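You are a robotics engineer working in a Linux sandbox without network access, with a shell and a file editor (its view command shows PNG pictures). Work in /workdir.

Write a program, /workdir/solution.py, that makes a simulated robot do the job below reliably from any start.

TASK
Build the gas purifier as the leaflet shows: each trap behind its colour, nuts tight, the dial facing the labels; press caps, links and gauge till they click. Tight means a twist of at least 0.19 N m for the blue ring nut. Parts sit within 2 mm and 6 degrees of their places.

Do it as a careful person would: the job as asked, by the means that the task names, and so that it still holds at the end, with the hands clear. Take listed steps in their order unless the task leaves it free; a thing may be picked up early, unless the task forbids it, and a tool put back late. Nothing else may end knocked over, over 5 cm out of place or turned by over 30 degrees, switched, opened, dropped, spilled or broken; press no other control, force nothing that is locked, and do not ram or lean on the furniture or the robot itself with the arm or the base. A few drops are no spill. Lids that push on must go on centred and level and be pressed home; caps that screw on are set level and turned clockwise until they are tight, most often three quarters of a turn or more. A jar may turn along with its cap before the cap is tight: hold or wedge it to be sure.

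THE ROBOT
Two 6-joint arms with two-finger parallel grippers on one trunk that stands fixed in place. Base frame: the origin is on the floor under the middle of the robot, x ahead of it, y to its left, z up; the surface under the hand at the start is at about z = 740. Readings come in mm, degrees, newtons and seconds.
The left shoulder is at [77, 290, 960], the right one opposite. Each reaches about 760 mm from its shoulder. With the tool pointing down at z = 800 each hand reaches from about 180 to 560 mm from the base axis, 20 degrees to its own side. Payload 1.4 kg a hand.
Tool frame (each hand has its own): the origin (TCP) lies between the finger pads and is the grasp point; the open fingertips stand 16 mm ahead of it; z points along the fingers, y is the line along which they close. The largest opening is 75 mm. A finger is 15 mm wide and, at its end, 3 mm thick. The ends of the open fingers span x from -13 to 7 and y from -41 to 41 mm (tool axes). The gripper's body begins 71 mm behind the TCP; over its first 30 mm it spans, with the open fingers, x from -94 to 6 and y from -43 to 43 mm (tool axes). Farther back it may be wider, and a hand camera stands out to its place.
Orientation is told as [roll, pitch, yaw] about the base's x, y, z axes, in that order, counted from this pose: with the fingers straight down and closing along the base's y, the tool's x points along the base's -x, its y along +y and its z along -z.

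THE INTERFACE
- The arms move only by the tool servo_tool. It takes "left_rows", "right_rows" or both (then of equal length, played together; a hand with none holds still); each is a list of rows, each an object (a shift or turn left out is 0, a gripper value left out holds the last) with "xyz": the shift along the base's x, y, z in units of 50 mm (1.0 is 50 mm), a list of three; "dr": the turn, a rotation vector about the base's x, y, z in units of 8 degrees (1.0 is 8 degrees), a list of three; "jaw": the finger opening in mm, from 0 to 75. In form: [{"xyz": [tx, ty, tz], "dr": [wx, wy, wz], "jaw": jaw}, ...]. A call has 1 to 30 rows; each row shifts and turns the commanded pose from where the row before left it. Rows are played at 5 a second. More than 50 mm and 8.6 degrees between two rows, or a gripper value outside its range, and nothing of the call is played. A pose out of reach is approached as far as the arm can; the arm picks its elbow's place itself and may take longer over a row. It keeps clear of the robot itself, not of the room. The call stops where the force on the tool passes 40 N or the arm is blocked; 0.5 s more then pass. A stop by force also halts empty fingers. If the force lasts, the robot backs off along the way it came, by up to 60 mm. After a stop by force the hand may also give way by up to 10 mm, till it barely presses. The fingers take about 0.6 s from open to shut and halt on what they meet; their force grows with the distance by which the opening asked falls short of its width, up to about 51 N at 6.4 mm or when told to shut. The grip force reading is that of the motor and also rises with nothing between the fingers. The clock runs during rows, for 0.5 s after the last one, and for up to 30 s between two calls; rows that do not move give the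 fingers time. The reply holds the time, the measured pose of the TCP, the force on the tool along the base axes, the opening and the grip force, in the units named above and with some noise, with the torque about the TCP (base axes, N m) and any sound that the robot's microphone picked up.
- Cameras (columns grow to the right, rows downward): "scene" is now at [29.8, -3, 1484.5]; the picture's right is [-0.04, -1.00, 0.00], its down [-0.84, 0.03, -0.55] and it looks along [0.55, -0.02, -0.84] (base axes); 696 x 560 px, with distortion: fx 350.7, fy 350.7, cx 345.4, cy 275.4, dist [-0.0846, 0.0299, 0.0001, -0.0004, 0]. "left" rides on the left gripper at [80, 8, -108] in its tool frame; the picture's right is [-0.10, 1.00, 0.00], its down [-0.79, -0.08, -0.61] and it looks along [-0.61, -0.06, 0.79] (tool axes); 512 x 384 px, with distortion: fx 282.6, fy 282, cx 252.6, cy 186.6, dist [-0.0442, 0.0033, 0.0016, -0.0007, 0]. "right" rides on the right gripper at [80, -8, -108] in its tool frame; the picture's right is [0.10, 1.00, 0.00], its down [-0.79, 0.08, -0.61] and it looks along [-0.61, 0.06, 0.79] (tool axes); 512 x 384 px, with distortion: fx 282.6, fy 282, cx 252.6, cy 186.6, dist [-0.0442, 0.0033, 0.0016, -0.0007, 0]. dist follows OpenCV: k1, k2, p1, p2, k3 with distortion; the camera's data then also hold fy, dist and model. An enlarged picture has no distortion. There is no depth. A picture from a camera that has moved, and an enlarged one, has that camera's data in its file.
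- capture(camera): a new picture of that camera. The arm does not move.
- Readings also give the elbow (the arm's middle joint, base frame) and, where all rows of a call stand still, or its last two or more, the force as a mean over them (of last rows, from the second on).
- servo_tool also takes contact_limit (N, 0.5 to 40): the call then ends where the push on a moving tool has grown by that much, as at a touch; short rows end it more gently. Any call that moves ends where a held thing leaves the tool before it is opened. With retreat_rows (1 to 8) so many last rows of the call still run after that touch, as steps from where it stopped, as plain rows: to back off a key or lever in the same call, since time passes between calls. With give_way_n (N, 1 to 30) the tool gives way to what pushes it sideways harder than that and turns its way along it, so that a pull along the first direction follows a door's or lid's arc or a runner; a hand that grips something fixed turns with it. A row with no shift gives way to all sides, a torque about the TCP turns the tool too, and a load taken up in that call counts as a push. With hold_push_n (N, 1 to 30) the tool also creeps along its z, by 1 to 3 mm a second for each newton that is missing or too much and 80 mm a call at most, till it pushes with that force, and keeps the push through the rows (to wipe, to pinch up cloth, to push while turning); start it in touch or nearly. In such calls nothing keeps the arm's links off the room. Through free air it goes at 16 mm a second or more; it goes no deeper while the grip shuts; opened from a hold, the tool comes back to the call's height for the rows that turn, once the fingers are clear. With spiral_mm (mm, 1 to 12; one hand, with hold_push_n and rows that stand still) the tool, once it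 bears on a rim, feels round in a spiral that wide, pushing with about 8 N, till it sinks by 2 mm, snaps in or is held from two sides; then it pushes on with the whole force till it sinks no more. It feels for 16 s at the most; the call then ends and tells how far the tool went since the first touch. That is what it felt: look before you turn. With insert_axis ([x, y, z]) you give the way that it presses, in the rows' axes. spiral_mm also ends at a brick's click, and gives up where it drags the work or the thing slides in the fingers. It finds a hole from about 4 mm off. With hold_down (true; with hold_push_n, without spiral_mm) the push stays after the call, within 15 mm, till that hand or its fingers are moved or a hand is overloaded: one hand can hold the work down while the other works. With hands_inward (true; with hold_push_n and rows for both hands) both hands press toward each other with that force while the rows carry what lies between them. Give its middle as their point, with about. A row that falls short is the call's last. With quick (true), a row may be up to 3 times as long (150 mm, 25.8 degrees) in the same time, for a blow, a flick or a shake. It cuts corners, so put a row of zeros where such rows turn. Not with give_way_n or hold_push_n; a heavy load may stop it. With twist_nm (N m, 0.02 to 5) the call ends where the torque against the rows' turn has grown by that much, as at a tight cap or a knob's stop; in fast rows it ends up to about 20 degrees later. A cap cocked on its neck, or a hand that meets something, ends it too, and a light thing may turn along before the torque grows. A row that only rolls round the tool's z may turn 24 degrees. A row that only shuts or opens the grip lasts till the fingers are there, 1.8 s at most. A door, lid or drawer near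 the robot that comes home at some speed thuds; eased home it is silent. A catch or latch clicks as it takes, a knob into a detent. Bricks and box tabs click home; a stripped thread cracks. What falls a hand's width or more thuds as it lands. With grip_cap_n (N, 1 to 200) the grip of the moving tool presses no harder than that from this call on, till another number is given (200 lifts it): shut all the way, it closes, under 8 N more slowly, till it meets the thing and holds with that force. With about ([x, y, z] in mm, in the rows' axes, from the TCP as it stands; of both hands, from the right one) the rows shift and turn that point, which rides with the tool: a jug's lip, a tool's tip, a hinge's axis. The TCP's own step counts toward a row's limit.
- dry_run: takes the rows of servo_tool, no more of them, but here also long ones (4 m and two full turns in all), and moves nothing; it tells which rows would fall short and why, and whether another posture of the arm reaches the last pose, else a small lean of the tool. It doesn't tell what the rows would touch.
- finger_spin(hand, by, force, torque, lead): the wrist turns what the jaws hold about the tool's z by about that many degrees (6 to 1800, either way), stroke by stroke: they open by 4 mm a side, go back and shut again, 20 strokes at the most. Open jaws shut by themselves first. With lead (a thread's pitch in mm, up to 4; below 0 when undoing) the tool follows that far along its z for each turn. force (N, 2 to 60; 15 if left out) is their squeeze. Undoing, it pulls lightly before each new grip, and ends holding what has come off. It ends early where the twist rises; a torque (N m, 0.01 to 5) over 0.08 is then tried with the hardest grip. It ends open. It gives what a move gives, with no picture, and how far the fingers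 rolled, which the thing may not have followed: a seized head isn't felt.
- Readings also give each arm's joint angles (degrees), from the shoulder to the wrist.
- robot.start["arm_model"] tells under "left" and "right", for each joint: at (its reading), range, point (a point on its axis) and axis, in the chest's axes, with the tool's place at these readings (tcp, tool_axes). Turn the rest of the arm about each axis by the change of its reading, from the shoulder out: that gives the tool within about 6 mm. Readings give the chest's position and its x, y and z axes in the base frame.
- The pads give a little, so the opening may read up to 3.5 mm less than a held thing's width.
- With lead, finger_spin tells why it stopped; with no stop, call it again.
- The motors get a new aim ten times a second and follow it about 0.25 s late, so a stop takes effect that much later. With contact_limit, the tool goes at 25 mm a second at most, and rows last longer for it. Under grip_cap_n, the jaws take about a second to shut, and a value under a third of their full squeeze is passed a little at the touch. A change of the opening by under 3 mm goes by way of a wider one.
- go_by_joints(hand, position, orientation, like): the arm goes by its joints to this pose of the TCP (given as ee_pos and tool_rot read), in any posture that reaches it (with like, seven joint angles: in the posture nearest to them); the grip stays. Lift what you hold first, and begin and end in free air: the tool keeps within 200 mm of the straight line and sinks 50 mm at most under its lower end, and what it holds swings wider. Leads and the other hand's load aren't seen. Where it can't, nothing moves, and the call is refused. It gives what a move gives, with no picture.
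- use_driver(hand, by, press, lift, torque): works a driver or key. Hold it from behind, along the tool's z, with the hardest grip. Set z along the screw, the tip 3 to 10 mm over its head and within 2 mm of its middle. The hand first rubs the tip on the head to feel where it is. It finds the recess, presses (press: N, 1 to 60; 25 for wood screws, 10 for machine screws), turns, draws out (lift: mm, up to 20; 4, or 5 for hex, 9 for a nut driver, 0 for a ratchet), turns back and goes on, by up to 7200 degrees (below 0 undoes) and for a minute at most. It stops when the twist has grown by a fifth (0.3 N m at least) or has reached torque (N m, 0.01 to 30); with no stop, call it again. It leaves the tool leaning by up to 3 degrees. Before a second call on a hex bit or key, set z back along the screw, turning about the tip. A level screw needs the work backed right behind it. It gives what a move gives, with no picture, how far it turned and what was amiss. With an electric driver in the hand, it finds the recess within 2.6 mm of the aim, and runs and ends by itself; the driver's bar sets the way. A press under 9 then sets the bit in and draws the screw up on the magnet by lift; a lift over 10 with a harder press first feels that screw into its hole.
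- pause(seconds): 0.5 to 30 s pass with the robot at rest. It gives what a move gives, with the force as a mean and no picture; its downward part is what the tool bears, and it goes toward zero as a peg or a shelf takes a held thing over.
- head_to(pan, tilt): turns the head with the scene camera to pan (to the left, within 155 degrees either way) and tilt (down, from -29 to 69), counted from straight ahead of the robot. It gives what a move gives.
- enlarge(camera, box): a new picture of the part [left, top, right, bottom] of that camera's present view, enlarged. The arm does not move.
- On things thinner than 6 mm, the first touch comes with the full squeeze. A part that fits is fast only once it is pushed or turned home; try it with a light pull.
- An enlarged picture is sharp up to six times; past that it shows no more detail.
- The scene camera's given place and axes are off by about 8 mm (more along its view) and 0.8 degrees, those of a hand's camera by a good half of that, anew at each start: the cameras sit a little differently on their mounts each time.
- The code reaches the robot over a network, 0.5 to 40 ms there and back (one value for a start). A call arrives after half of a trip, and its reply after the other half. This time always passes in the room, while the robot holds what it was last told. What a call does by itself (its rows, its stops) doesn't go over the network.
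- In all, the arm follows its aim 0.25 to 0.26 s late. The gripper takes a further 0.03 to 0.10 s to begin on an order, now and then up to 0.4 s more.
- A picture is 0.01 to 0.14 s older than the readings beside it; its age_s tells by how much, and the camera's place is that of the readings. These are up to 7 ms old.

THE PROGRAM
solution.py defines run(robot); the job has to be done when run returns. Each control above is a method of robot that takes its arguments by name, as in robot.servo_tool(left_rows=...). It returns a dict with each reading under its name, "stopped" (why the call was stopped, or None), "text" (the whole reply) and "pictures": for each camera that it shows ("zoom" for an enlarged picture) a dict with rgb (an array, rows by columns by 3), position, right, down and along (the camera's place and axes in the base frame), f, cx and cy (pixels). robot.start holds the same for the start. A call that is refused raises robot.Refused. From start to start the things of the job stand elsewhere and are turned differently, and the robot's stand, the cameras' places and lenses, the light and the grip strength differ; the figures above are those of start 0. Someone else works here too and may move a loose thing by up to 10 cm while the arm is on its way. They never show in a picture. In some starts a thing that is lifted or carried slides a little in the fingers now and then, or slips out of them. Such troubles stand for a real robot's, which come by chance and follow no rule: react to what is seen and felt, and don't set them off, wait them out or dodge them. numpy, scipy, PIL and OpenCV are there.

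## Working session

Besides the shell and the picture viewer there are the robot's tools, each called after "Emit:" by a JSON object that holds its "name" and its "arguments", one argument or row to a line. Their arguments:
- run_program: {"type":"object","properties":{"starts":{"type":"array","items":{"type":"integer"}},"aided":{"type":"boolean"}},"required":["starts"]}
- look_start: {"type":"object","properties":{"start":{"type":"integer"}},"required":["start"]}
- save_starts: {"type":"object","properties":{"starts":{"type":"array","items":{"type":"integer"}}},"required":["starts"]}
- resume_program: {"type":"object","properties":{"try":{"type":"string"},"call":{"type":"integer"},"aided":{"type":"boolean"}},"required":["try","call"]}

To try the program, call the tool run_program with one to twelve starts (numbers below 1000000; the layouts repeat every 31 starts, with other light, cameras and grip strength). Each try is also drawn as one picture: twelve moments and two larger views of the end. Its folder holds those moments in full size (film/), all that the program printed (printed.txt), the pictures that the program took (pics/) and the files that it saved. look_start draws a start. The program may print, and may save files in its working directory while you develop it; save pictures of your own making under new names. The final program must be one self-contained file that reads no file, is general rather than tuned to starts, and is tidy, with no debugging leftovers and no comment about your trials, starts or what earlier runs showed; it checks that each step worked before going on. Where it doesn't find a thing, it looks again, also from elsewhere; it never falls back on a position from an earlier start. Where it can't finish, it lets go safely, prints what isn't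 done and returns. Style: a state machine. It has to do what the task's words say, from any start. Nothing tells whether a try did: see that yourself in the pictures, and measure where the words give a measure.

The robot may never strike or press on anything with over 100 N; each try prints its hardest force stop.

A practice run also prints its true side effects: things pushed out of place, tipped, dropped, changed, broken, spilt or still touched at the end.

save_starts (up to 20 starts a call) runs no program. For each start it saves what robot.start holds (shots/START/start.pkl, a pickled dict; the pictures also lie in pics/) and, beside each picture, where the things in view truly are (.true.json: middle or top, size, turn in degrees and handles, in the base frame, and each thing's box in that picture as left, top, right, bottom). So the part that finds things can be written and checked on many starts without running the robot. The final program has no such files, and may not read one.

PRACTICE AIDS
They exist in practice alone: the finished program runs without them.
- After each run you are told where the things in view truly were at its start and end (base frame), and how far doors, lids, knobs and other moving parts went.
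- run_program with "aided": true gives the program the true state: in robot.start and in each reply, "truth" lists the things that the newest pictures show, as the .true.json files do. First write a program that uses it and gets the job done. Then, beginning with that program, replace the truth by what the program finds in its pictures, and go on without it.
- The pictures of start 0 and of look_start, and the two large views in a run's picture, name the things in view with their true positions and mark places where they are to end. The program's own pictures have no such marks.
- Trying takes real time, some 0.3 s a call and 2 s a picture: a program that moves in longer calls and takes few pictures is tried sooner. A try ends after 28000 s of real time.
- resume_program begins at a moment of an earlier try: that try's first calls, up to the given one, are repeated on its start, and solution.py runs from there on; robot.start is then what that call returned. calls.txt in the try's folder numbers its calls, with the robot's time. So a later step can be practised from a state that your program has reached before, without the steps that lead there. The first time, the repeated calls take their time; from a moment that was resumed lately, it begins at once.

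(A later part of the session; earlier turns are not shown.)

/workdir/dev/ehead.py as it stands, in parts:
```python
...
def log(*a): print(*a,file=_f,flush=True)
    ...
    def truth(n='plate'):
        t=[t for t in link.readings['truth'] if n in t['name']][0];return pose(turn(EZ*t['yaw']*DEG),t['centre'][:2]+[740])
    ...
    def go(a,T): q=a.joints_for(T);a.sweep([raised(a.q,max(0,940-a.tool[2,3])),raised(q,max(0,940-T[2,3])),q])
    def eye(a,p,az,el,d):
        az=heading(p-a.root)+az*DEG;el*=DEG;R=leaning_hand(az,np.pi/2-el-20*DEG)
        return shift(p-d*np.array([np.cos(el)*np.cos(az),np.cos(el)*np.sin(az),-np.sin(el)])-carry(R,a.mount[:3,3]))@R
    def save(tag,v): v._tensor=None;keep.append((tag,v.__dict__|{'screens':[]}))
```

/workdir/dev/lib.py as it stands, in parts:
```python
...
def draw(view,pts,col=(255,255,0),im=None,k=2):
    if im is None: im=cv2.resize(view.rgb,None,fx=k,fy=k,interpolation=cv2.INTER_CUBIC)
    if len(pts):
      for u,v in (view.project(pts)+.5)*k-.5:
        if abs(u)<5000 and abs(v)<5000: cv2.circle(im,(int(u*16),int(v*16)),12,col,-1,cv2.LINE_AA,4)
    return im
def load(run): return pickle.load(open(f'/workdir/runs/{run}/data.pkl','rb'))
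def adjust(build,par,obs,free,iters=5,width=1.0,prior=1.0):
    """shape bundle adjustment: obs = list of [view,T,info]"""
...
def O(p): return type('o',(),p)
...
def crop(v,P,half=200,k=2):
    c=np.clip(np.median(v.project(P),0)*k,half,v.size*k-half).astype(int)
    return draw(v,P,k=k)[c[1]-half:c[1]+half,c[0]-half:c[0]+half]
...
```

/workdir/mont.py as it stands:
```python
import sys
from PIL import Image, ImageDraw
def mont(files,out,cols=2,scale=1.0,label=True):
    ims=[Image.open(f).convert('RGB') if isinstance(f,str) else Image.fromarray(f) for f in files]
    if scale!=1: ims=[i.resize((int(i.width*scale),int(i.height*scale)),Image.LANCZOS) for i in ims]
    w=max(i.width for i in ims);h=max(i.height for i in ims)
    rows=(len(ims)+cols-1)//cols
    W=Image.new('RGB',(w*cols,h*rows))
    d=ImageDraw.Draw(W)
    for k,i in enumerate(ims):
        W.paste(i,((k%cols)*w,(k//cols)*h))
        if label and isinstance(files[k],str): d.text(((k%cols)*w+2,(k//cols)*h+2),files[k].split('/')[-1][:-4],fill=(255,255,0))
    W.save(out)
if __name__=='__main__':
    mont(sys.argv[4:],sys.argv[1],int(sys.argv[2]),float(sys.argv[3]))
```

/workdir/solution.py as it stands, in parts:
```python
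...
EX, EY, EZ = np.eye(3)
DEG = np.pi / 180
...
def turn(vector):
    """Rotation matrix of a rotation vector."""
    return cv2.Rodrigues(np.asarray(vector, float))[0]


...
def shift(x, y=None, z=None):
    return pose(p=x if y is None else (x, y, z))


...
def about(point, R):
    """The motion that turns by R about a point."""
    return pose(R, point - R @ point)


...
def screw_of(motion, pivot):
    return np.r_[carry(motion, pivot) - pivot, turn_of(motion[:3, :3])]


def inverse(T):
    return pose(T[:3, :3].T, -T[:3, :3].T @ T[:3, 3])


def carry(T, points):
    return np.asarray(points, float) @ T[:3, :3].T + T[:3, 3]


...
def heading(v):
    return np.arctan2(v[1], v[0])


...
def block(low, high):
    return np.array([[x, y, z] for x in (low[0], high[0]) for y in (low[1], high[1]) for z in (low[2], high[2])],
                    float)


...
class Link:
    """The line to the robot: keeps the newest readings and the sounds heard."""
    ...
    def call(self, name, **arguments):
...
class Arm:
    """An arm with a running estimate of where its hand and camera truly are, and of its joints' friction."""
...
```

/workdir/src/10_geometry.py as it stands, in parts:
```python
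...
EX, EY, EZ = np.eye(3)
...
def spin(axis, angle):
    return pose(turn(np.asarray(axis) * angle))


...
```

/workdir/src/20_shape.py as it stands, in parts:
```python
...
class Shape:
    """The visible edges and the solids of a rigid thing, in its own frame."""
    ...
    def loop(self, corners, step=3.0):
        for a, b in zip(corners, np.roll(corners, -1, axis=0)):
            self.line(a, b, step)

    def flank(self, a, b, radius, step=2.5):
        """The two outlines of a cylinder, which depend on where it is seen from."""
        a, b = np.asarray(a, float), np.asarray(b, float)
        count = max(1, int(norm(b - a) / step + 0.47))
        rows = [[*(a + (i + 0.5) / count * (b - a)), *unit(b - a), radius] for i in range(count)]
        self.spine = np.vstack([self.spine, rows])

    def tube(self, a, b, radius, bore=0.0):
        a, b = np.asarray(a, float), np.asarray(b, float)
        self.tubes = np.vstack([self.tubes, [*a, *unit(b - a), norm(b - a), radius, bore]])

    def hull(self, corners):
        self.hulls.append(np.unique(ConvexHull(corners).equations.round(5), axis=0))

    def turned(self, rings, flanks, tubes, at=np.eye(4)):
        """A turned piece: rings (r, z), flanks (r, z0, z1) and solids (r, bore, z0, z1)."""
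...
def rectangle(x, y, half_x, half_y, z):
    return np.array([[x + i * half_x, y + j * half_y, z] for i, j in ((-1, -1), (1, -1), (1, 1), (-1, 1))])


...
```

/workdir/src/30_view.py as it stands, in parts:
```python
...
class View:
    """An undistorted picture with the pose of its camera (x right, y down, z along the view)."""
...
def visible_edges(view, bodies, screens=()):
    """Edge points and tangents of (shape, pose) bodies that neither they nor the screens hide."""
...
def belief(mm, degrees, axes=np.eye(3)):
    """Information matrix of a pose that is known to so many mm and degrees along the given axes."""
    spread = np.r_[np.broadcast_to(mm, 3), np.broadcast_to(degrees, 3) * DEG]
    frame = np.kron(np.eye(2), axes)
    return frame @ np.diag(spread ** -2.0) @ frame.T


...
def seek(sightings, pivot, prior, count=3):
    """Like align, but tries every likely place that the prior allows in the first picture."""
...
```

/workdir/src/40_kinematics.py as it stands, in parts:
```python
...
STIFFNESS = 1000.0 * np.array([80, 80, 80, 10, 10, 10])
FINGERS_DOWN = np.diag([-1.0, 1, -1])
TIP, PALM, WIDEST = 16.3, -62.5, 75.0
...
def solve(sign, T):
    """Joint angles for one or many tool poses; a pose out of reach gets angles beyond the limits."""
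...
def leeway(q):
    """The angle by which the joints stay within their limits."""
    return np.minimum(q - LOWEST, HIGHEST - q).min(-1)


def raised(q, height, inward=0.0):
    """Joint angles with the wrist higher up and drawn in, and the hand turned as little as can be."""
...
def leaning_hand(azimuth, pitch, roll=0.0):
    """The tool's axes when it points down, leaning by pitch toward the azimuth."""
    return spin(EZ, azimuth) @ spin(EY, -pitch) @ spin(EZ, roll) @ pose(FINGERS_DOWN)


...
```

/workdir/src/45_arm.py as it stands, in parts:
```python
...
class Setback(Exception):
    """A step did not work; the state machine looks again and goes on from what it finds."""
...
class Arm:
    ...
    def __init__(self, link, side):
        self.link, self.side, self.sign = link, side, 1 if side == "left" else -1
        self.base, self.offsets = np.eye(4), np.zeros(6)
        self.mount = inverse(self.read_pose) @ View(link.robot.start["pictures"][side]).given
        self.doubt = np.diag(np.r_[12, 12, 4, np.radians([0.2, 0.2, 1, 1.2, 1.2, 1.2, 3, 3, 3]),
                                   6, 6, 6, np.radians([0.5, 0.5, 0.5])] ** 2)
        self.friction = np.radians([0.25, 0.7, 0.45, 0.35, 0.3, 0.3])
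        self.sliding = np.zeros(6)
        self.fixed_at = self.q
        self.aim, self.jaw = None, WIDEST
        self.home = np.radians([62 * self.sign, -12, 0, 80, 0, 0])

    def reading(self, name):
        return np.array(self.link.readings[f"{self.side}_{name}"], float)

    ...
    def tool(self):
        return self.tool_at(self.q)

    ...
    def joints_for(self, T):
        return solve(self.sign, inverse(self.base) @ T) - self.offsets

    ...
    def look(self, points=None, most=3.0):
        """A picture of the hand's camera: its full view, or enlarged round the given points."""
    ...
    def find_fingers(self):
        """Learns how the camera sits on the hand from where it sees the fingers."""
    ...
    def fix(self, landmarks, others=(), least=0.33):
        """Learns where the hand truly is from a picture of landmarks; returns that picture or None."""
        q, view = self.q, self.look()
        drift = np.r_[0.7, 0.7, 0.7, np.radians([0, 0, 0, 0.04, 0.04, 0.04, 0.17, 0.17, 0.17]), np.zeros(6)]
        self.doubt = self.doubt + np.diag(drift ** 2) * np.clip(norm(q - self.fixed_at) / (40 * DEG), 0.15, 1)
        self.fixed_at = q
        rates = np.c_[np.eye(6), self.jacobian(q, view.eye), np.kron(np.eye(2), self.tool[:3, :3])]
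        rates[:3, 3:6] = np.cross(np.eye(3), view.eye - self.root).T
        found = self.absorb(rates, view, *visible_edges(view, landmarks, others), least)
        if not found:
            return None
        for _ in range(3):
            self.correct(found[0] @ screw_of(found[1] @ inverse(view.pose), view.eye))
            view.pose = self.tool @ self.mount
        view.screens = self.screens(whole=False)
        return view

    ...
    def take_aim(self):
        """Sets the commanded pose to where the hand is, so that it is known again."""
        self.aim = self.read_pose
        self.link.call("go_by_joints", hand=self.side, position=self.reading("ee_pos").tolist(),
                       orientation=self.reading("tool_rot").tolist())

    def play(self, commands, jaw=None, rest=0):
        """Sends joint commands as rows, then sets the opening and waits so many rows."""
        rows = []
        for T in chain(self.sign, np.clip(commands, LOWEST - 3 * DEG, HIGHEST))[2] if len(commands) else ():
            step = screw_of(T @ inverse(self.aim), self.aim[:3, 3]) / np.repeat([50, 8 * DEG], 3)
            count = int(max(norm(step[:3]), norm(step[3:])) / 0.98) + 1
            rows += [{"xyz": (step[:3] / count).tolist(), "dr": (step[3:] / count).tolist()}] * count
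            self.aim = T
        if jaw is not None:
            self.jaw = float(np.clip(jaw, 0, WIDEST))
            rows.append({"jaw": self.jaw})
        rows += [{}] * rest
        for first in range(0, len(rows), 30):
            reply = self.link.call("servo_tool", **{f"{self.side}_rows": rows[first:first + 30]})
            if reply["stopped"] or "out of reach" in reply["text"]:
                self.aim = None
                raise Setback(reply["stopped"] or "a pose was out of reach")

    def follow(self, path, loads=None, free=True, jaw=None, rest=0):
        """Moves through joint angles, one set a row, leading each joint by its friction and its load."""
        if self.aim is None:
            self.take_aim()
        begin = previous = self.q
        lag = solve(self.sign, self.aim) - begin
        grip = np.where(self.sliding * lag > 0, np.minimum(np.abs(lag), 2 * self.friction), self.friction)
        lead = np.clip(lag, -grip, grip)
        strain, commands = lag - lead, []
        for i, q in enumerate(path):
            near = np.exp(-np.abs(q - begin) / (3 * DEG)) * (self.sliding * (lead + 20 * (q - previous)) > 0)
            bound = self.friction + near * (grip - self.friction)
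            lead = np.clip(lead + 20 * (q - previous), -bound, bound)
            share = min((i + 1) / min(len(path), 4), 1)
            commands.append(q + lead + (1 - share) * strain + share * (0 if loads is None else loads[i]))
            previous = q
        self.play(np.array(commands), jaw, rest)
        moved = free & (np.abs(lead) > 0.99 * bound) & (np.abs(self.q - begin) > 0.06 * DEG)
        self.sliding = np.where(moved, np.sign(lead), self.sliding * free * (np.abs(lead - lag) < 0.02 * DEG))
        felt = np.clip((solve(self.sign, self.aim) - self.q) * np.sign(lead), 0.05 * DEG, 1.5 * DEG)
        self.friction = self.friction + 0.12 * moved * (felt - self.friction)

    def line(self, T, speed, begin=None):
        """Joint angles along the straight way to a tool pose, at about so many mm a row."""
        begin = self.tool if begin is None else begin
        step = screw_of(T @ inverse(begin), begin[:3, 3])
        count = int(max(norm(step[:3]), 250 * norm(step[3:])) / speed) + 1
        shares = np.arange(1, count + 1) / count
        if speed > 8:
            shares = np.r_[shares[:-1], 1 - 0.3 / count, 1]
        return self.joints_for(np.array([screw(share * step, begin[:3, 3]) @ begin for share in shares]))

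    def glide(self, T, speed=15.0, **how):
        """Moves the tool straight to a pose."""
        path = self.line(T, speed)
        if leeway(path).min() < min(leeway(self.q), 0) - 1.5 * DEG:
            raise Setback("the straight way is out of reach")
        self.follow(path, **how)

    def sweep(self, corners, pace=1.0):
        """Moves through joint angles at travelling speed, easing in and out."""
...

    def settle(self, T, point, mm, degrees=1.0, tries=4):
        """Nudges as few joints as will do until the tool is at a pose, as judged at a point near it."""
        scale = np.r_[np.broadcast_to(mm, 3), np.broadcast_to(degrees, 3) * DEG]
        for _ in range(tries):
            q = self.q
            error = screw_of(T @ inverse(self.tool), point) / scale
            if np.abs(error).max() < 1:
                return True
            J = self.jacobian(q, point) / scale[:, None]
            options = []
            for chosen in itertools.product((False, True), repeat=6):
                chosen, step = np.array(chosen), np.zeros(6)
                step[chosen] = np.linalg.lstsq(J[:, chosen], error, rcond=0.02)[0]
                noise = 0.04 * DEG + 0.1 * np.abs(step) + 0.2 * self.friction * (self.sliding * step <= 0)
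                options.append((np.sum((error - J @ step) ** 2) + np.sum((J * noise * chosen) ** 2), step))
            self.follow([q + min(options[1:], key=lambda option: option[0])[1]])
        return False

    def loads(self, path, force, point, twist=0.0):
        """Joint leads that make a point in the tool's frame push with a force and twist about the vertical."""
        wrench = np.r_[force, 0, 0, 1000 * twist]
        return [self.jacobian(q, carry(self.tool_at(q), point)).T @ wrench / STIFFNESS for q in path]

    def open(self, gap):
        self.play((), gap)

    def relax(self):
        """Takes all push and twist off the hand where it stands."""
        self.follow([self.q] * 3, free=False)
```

```bash
cd /workdir
python3 - <<'EOF'
p='src/45_arm.py';s=open(p).read()
old=s[s.index("    def follow(self"):s.index("    def line(self")]
s=s.replace(old,'''    def follow(self, path, loads=None, jaw=None, rest=0):
        """Moves through joint angles, one set a row, leading each joint by its friction and its load."""
        if self.aim is None:
            self.take_aim()
        previous = self.q
        lag = solve(self.sign, self.aim) - previous
        lead = np.clip(lag, -FRICTION, FRICTION)
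        strain, commands = lag - lead, []
        for i, q in enumerate(path):
            lead = np.clip(lead + 3 * (q - previous), -FRICTION, FRICTION)
            share = min((i + 1) / min(len(path), 4), 1)
            commands.append(q + lead + (1 - share) * strain + share * (0 if loads is None else loads[i]))
            previous = q
        self.play(np.array(commands), jaw, rest)

''')
old=s[s.index("    def settle(self"):s.index("    def loads(self")]
s=s.replace(old,'''    def run_up(self, T, deeper=0.0):
        """Backs off upward and comes down to a pose, always alike, so that what it misses by repeats."""
        q = self.joints_for(T)
        up = self.joints_for(shift(0, 0, 10) @ T) - q
        sense = np.r_[1, np.sign(up[1:4]), -1, 1]
        back = sense * np.maximum(1.7 * np.abs(up), RUN_UP)
        depths = np.linspace(-10, deeper, int(3.5 + deeper / 3.3) + 1)
        down = self.joints_for(np.array([shift(0, 0, -depth) @ T for depth in depths]))
        way = np.vstack([q + [up + 2 * sense * FRICTION, back + sense * FRICTION, back + sense * FRICTION,
                              (back + up) / 2], down])
        self.play(way - sense * FRICTION, rest=1)

''')
s=s.replace("        self.friction = np.radians([0.25, 0.7, 0.45, 0.35, 0.3, 0.3])\n        self.sliding = np.zeros(6)\n","")
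s=s.replace("self.follow([self.q] * 3, free=False)","self.follow([self.q] * 3)")
s=s.replace("np.radians([0, 0, 0, 0.04, 0.04, 0.04, 0.17, 0.17, 0.17])","np.radians([0, 0, 0, 0.2, 0.08, 0.08, 0.2, 0.2, 0.2])")
s=s.replace('raise Setback(reply["stopped"] or "a pose was out of reach")','raise Setback(reply["stopped"] or reply["text"].splitlines()[-1])')
open(p,'w').write(s)
p='src/40_kinematics.py';s=open(p).read()
s=s.replace("FINGERS_DOWN =","FRICTION = np.radians([0.25, 0.75, 0.45, 0.35, 0.3, 0.3])\nRUN_UP = np.radians([1.1, 1.8, 1.5, 1.6, 2.2, 1.6])\nFINGERS_DOWN =")
open(p,'w').write(s)
EOF
cat > dev/e7.py <<'EOF'

    for a in arms:
        a.sweep([a.home])
        for g in (75,25): a.open(g);a.find_fingers()
        a.open(75)
    for a in arms:
        for az,el in((0,70),(-40,60),(30,65)):
            go(a,eye(a,P[:3,3],az,el,280));v=a.fix([(S,P)])
            if v: save('plate',v)
        if a.sign<0:
            for name,p in(('link',[371,-82,760]),('gauge',[345,-290,775]),('nut',[407,-179,757]),('cap',[299,-208,747]),('holders',[570,-255,755]),('tray2',[475,-255,748]),('plate',carry(P,[40,0,30]))):
                p=np.array(p,float)
                for az,el in ((0,80),(-45,55),(45,55),(0,40),(-70,45),(70,45)):
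                    T=eye(a,p,az,el,300 if name=='tray2' else 230)
                    if leeway(a.joints_for(T))<.08 or T[2,3]<800: continue
                    try: go(a,T)
                    except Setback as e: log(name,az,el,a.joints_for(T)/DEG,a.q/DEG,[l for l in link.readings['text'].splitlines() if 'reach' in l]);continue
                    a.play((),rest=1);save(name,a.look(p+block(-np.ones(3),np.ones(3))*dict(holders=70,gauge=40,tray2=150,plate=50).get(name,24),4))
        else:
            for az,el in ((0,80),(-45,55),(45,55),(0,45)):
                go(a,eye(a,np.array([450,355,750.]),az,el,320));save('tray1',a.look())
            T=shift(318,221,812)@leaning_hand(0,0);go(a,shift(0,0,60)@T);a.glide(T);a.open(0);a.glide(shift(0,0,60)@T);T=shift(270,400,812)@leaning_hand(0,0);go(a,shift(0,0,30)@T);a.glide(T,8);a.open(75);a.glide(shift(0,0,60)@T)
        a.sweep([raised(a.q,100),a.home])
    pickle.dump(keep,open('data.pkl','wb'))
    a=arms[0];s=carry(P,[0,26,22]);T=shift(s+(TIP+1.5)*EZ)@leaning_hand(-80*DEG,0)@shift(3,0,0)
    go(a,shift(0,0,40)@T);a.fix([(S,P)]);a.glide(T,8);a.open(0);T=a.tool
    for k in range(10):
        a.glide(about(s,turn(EZ*(k+1)*4*DEG))@T,8,rest=2)
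        log('twist',screw_of(a.tool@inverse(T),s)/[1,1,1,DEG,DEG,DEG],a.reading('mean force'),a.reading('moment'),a.gap,truth()[:2,3],round(heading(truth()[:,0])/DEG))
    a.relax();a.open(75);a.glide(shift(0,0,50)@a.tool)
EOF
cat src/[1-4]*.py dev/ehead.py dev/e7.py > solution.py
```

```text
(no output)
```

Emit:
{"name": "run_program", "arguments": {
  "starts": [9],
  "aided": true
}}

```text
start 9: the program ran to its end; ended at 289 s after 175 calls; force stops 0; side effects: none; picture: runs/016_start9/film.png
truly, at the start (base frame, mm): purifier plate middle [413.0, 55.0, 763.0], turned -176.0 degrees; seal disc middle [403.0, 431.0, 757.0], turned -90.0 degrees; orange moisture trap middle [483.0, 279.0, 793.0], turned -90.0 degrees; clear guard sleeve middle [352.0, 511.0, 785.0], turned -5.0 degrees; seal disc middle [403.0, 355.0, 757.0], turned -90.0 degrees; green oxygen trap middle [464.0, 456.0, 793.0], turned -141.0 degrees; clear guard sleeve middle [609.0, 157.0, 785.0], turned 85.0 degrees; seal disc middle [403.0, 279.0, 757.0], turned -90.0 degrees; black hydrocarbon trap middle [483.0, 355.0, 793.0], turned -90.0 degrees; clear guard sleeve middle [318.0, 221.0, 785.0], turned -161.0 degrees; blue ring nut middle [407.0, -179.0, 757.0], turned -90.0 degrees; sleeve cap middle [645.0, -274.0, 747.0], turned 135.0 degrees; blue ring nut middle [407.0, -255.0, 757.0], turned -90.0 degrees; sleeve cap middle [299.0, -208.0, 747.0], turned -115.0 degrees; blue ring nut middle [407.0, -331.0, 757.0], turned -90.0 degrees; sleeve cap middle [530.0, -404.0, 747.0], turned -38.0 degrees
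truly, at the end (base frame, mm): purifier plate middle [413.0, 55.0, 763.0], turned -176.0 degrees; seal disc middle [403.0, 431.0, 757.0], turned -90.0 degrees; orange moisture trap middle [483.0, 279.0, 793.0], turned -90.0 degrees; clear guard sleeve middle [352.0, 511.0, 785.0], turned -5.0 degrees; seal disc middle [403.0, 355.0, 757.0], turned -90.0 degrees; green oxygen trap middle [464.0, 456.0, 793.0], turned -141.0 degrees; clear guard sleeve middle [609.0, 157.0, 785.0], turned 85.0 degrees; seal disc middle [403.0, 279.0, 757.0], turned -90.0 degrees; black hydrocarbon trap middle [483.0, 355.0, 793.0], turned -90.0 degrees; clear guard sleeve middle [275.0, 399.0, 785.0], turned -161.0 degrees; blue ring nut middle [407.0, -179.0, 757.0], turned -90.0 degrees; sleeve cap middle [645.0, -274.0, 747.0], turned 135.0 degrees; blue ring nut middle [407.0, -255.0, 757.0], turned -90.0 degrees; sleeve cap middle [299.0, -208.0, 747.0], turned -115.0 degrees; blue ring nut middle [407.0, -331.0, 757.0], turned -90.0 degrees; sleeve cap middle [530.0, -404.0, 747.0], turned -38.0 degrees
```

```bash
cd /workdir && ./L; cd dev; cat >> lib.py <<'EOF'
def views(run):
    out=[]
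    for tag,d in pickle.load(open(glob.glob(f'/workdir/runs/{run}*/data.pkl')[0],'rb')):
        v=View.__new__(View);v.__dict__.update(d);out.append((tag,v))
    return out
EOF
python3 -c "
from lib import *
V=views('016');print([t for t,v in V]);mont([v.rgb for t,v in V if t in('link','gauge')]+[[v.rgb for t,v in V if t==n][1] for n in('holders','nut','tray1')],'../pics/a.png',5,.6)"
```

```text
twist [-0.15 0.52 0.17 0.38 0.24 0.69] [-1.61 1.43 -0.28] [-0.04 -0.1 -0.52] 42.8 [413. 55.] -176
twist [0.19 -0.19 -0.04 0.26 0.1 3.49] [0. 0.82 0.86] [0.03 0.24 -0.65] 42.5 [413. 55.] -176
twist [-0.03 -0.06 0. 0.35 0.26 4.88] [-0.07 0.9 0.31] [-0.04 0.15 -1.07] 42.8 [413. 55.] -176
twist [0. -0.07 -0.16 0.57 0.34 6.67] [-1.03 2.01 -0.03] [-0.04 0.13 -1.33] 42.8 [413. 55.] -176
twist [0.41 -0.33 -0.35 0.49 0.17 12.37] [0.25 -0.08 2.28] [0.01 0.15 -1.04] 42.7 [413. 55.] -176
twist [0.39 -0.24 -0.46 0.15 0.13 19.77] [-0.39 1.3 0.85] [0.01 0.04 -0.59] 42.7 [413. 55.] -176
twist [1.13 -1.23 -0.6 -0.12 0.03 23.77] [-1.35 1.44 0.09] [-0.02 0.01 -0.69] 42.8 [413. 55.] -176
twist [1.17 -0.99 -0.5 -0.09 -0.03 25.07] [-0.24 0.95 -0.66] [0.05 0.16 -1.] 42.7 [413. 55.] -176
twist [1.26 -0.71 -0.47 0.09 0.06 26.86] [0.1 0.89 0.3] [-0.06 0.06 -1.29] 42.7 [413. 55.] -176
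twist [1.67 -0.67 -0.32 0. -0.23 33.26] [1.18 -0.92 -0.06] [0. 0.09 -0.98] 43.0 [413. 55.] -176
['plate', 'plate', 'plate', 'tray1', 'tray1', 'tray1', 'tray1', 'plate', 'plate', 'plate', 'link', 'link', 'link', 'link', 'link', 'gauge', 'gauge', 'gauge', 'gauge', 'gauge', 'gauge', 'nut', 'nut', 'nut', 'nut', 'nut', 'nut', 'cap', 'cap', 'cap', 'cap', 'cap', 'cap', 'holders', 'holders', 'holders', 'holders', 'holders', 'tray2', 'tray2', 'tray2', 'tray2', 'tray2', 'plate', 'plate', 'plate', 'plate', 'plate']
```

View /workdir/pics/a.png

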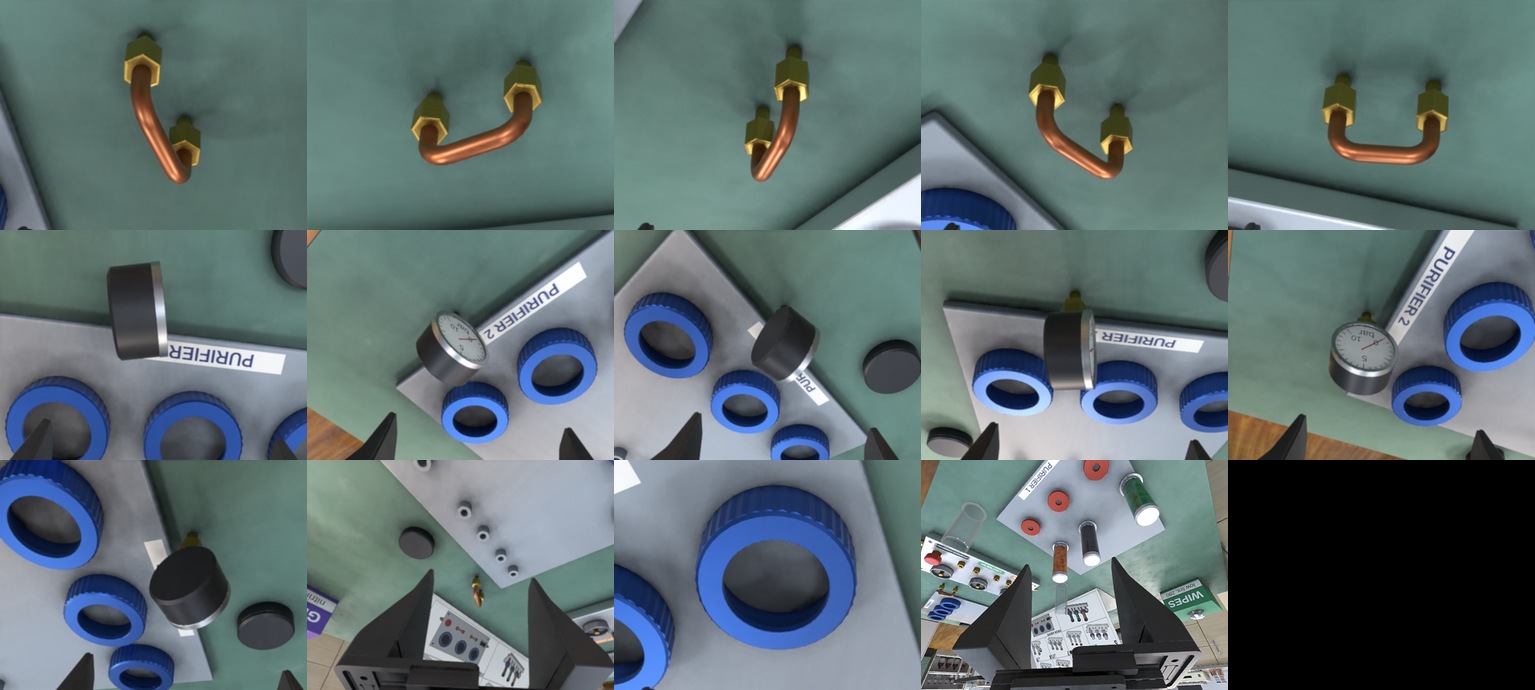

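```bash
cd /workdir/dev
cat > p5.py <<'EOF'
from lib import *
def fitting(S,g,at):
    S.turned([(g.pr0,0)],[(g.pr,1,g.zp)],[(g.pr,0,0.8,g.zp),(g.pr0,0,0,1)],at)
    a=np.radians(np.arange(30,390,60));lo,hi=(carry(at,np.c_[g.hr*np.cos(a),g.hr*np.sin(a),z+0*a]) for z in(g.zp,g.zh))
    S.loop(lo,2);S.loop(hi,2);S.hull(np.vstack([lo,hi]))
    for p,q in zip(lo,hi): S.line(p,q,1.7)
def link(p):
    g=O(p);S=Shape()
    for s in(-1,1):
        fitting(S,g,shift(17*s,0,0));a=np.radians(np.arange(0,91,15))
        way=np.vstack([(17,0,g.zh),np.c_[17-g.rb+g.rb*np.cos(a),0*a,g.zt-g.rb+g.rb*np.sin(a)],(0,0,g.zt)])*(s,1,1)
        for u,w in zip(way,way[1:]): S.flank(u,w,g.tr,1.6);S.tube(u,w,g.tr-.1)
    return S
def gauge(p):
    g=O(p);S=Shape();fitting(S,g,np.eye(4))
    return S.turned([(g.R1,g.y0),(g.R2,g.y1),(g.R3,g.y2),(g.R4,g.y3)],[(g.R,g.y0+1,g.y1)],[(g.R1,0,g.y0,g.y1),(g.R,0,g.y0+1.5,g.y1),(g.R3,0,g.y1,min(g.y2,g.y3))],shift(0,0,g.zc)@spin(EX,np.pi/2))
def tray(p):
    g=O(p);S=Shape();S.loop(rectangle(0,0,g.hx,g.hy,g.top),8);S.loop(rectangle(g.lx,g.ly,g.lhx,g.lhy,8),3)
    if 'h0' in p:
        for k in range(5): S.turned([(g.r,g.z),(g.ri,g.z)],[(g.r,8,g.z)],[(g.r,0,8,g.z)],shift(g.x if k<4 else g.x4,p[f'h{k}'],0))
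    return S
F=dict(pr0=2.8,pr=3.5,zp=9,hr=6.35,zh=19)
K=dict(link=(link,dict(F,rb=8,zt=36.8,tr=3.2),[shift(371,-82,740)@spin(EZ,-164*DEG)]),
 gauge=(gauge,dict(F,R=20,R1=19,R2=20.5,R3=20.5,R4=18,y0=-10,y1=8,y2=12,y3=12,zc=41),[shift(345,-290,740)@spin(EZ,a*DEG) for a in(165,180,195)]),
 tray1=(tray,dict(hx=125,hy=113,top=7.7,lx=-116,ly=0,lhx=5.5,lhy=45),[shift(475,355,740)]),
 tray2=(tray,dict(hx=126,hy=115,top=7.7,lx=-117,ly=0,lhx=5.5,lhy=45,x=88,x4=88,r=7,ri=4,z=19,h0=83,h1=49,h2=8,h3=-26,h4=-82),[shift(475,-255,740)]))
V=views('016');ims=[]
for name,(build,par,Ts) in K.items():
    S=build(par);vs=[v for t,v in V if t==name or name=='tray2' and t=='holders'];best=None
    for T in Ts:
        f=seek([(v,*visible_edges(v,[(S,T)])) for v in vs[1:2]],T[:3,3],belief((8,8,1),(.3,.3,8 if name=='gauge' else 1)))
        if best is None or f.score>best[0]: best=f.score,f.motion@T
    T=best[1];print(name,best[0],T[:3,3],heading(T[:,0])/DEG)
    obs=[[v,seek([(v,*visible_edges(v,[(S,T)]))],T[:3,3],belief(2.5,.6)).motion@T,belief(.7,.4)] for v in vs]
    for w in (4,2,1): adjust(build,par,obs,list(par),4,w,1.5) 
    S=build(par);print(np.mean([o[1][:3,3] for o in obs],0))
    for o in (obs[-1],obs[-2]): ims.append(draw(o[0],visible_edges(o[0],[(S,o[1])])[0],k=1)) if 'tray' in name else ims.append(crop(o[0],visible_edges(o[0],[(S,o[1])])[0],192))
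mont(ims,'../pics/a.png',4,.7)
EOF
python3 p5.py | awk 'NR%5==1||NR%5==4||NR%5==0'
```

```text
link 0.59248650019082 [369.47 -81.37 737.86] -163.42661439878933
score 0.704 pr0=2.71(0.10) pr=3.03(0.10) zp=9.45(0.19) hr=6.41(0.03) zh=19.98(0.19) rb=8.72(0.21) zt=36.37(0.20) tr=3.03(0.02)
[370.19 -81.68 737.85]
gauge 0.5720614245189736 [ 334.92 -293.78  738.29] -167.1206410552817
score 0.646 pr0=3.27(0.16) pr=3.23(0.40) zp=9.60(0.47) hr=7.34(0.22) zh=19.01(0.49) R=19.72(0.07) R1=18.29(0.10) R2=19.85(0.09) R3=19.90(0.09) R4=19.87(0.09) y0=-11.04(0.15) y1=7.73(0.15) y2=11.70(0.14) y3=11.69(0.14) zc=41.59(0.30)
[ 333.99 -295.34  738.67]
tray1 0.7227916622865748 [466.41 361.78 740.17] 0.6484564003667734
score 0.882 hx=124.55(0.32) hy=114.02(0.28) top=6.85(0.53) lx=-116.37(0.37) ly=-0.23(0.50) lhx=5.61(0.11) lhy=44.78(0.39)
[467.48 360.95 742.94]
tray2 0.5556893045218189 [ 475.72 -254.13  738.29] 0.6893200440299625
score 0.47 hx=125.49(0.24) hy=115.11(0.22) top=7.17(0.39) lx=-117.83(0.22) ly=-0.20(0.65) lhx=5.98(0.11) lhy=45.54(0.61) x=86.20(0.23) x4=88.08(0.27) r=5.76(0.06) ri=5.56(0.07) z=18.90(0.36) h0=83.35(0.25) h1=49.72(0.22) h2=8.84(0.21) h3=-24.99(0.21) h4=-80.88(0.23)
[ 474.66 -254.41  737.13]
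```

View /workdir/pics/a.png

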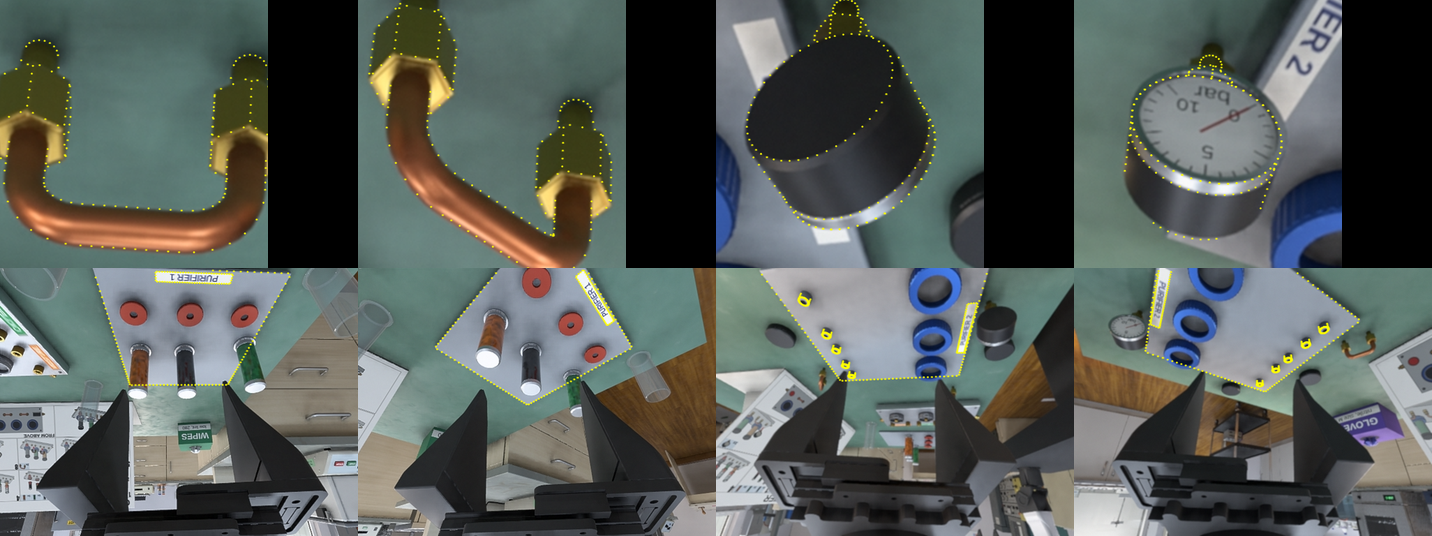

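```bash
cd /workdir
cat > dev/e5.py <<'EOF'

def run(robot):
    link=Link(robot)
    for s in('left','right'):
        a=Arm(link,s);a.sweep([a.home])
    link.call('head_to',pan=0,tilt=58);link.call('enlarge',camera='scene',box=[0,0,696,560])
    for r in range(3):
        for c in range(4): link.call('enlarge',camera='scene',box=[57+136*c,100+80*r,231+136*c,240+80*r])
EOF
cat src/[1-4]*.py dev/e5.py > solution.py
```

```text
(no output)
```

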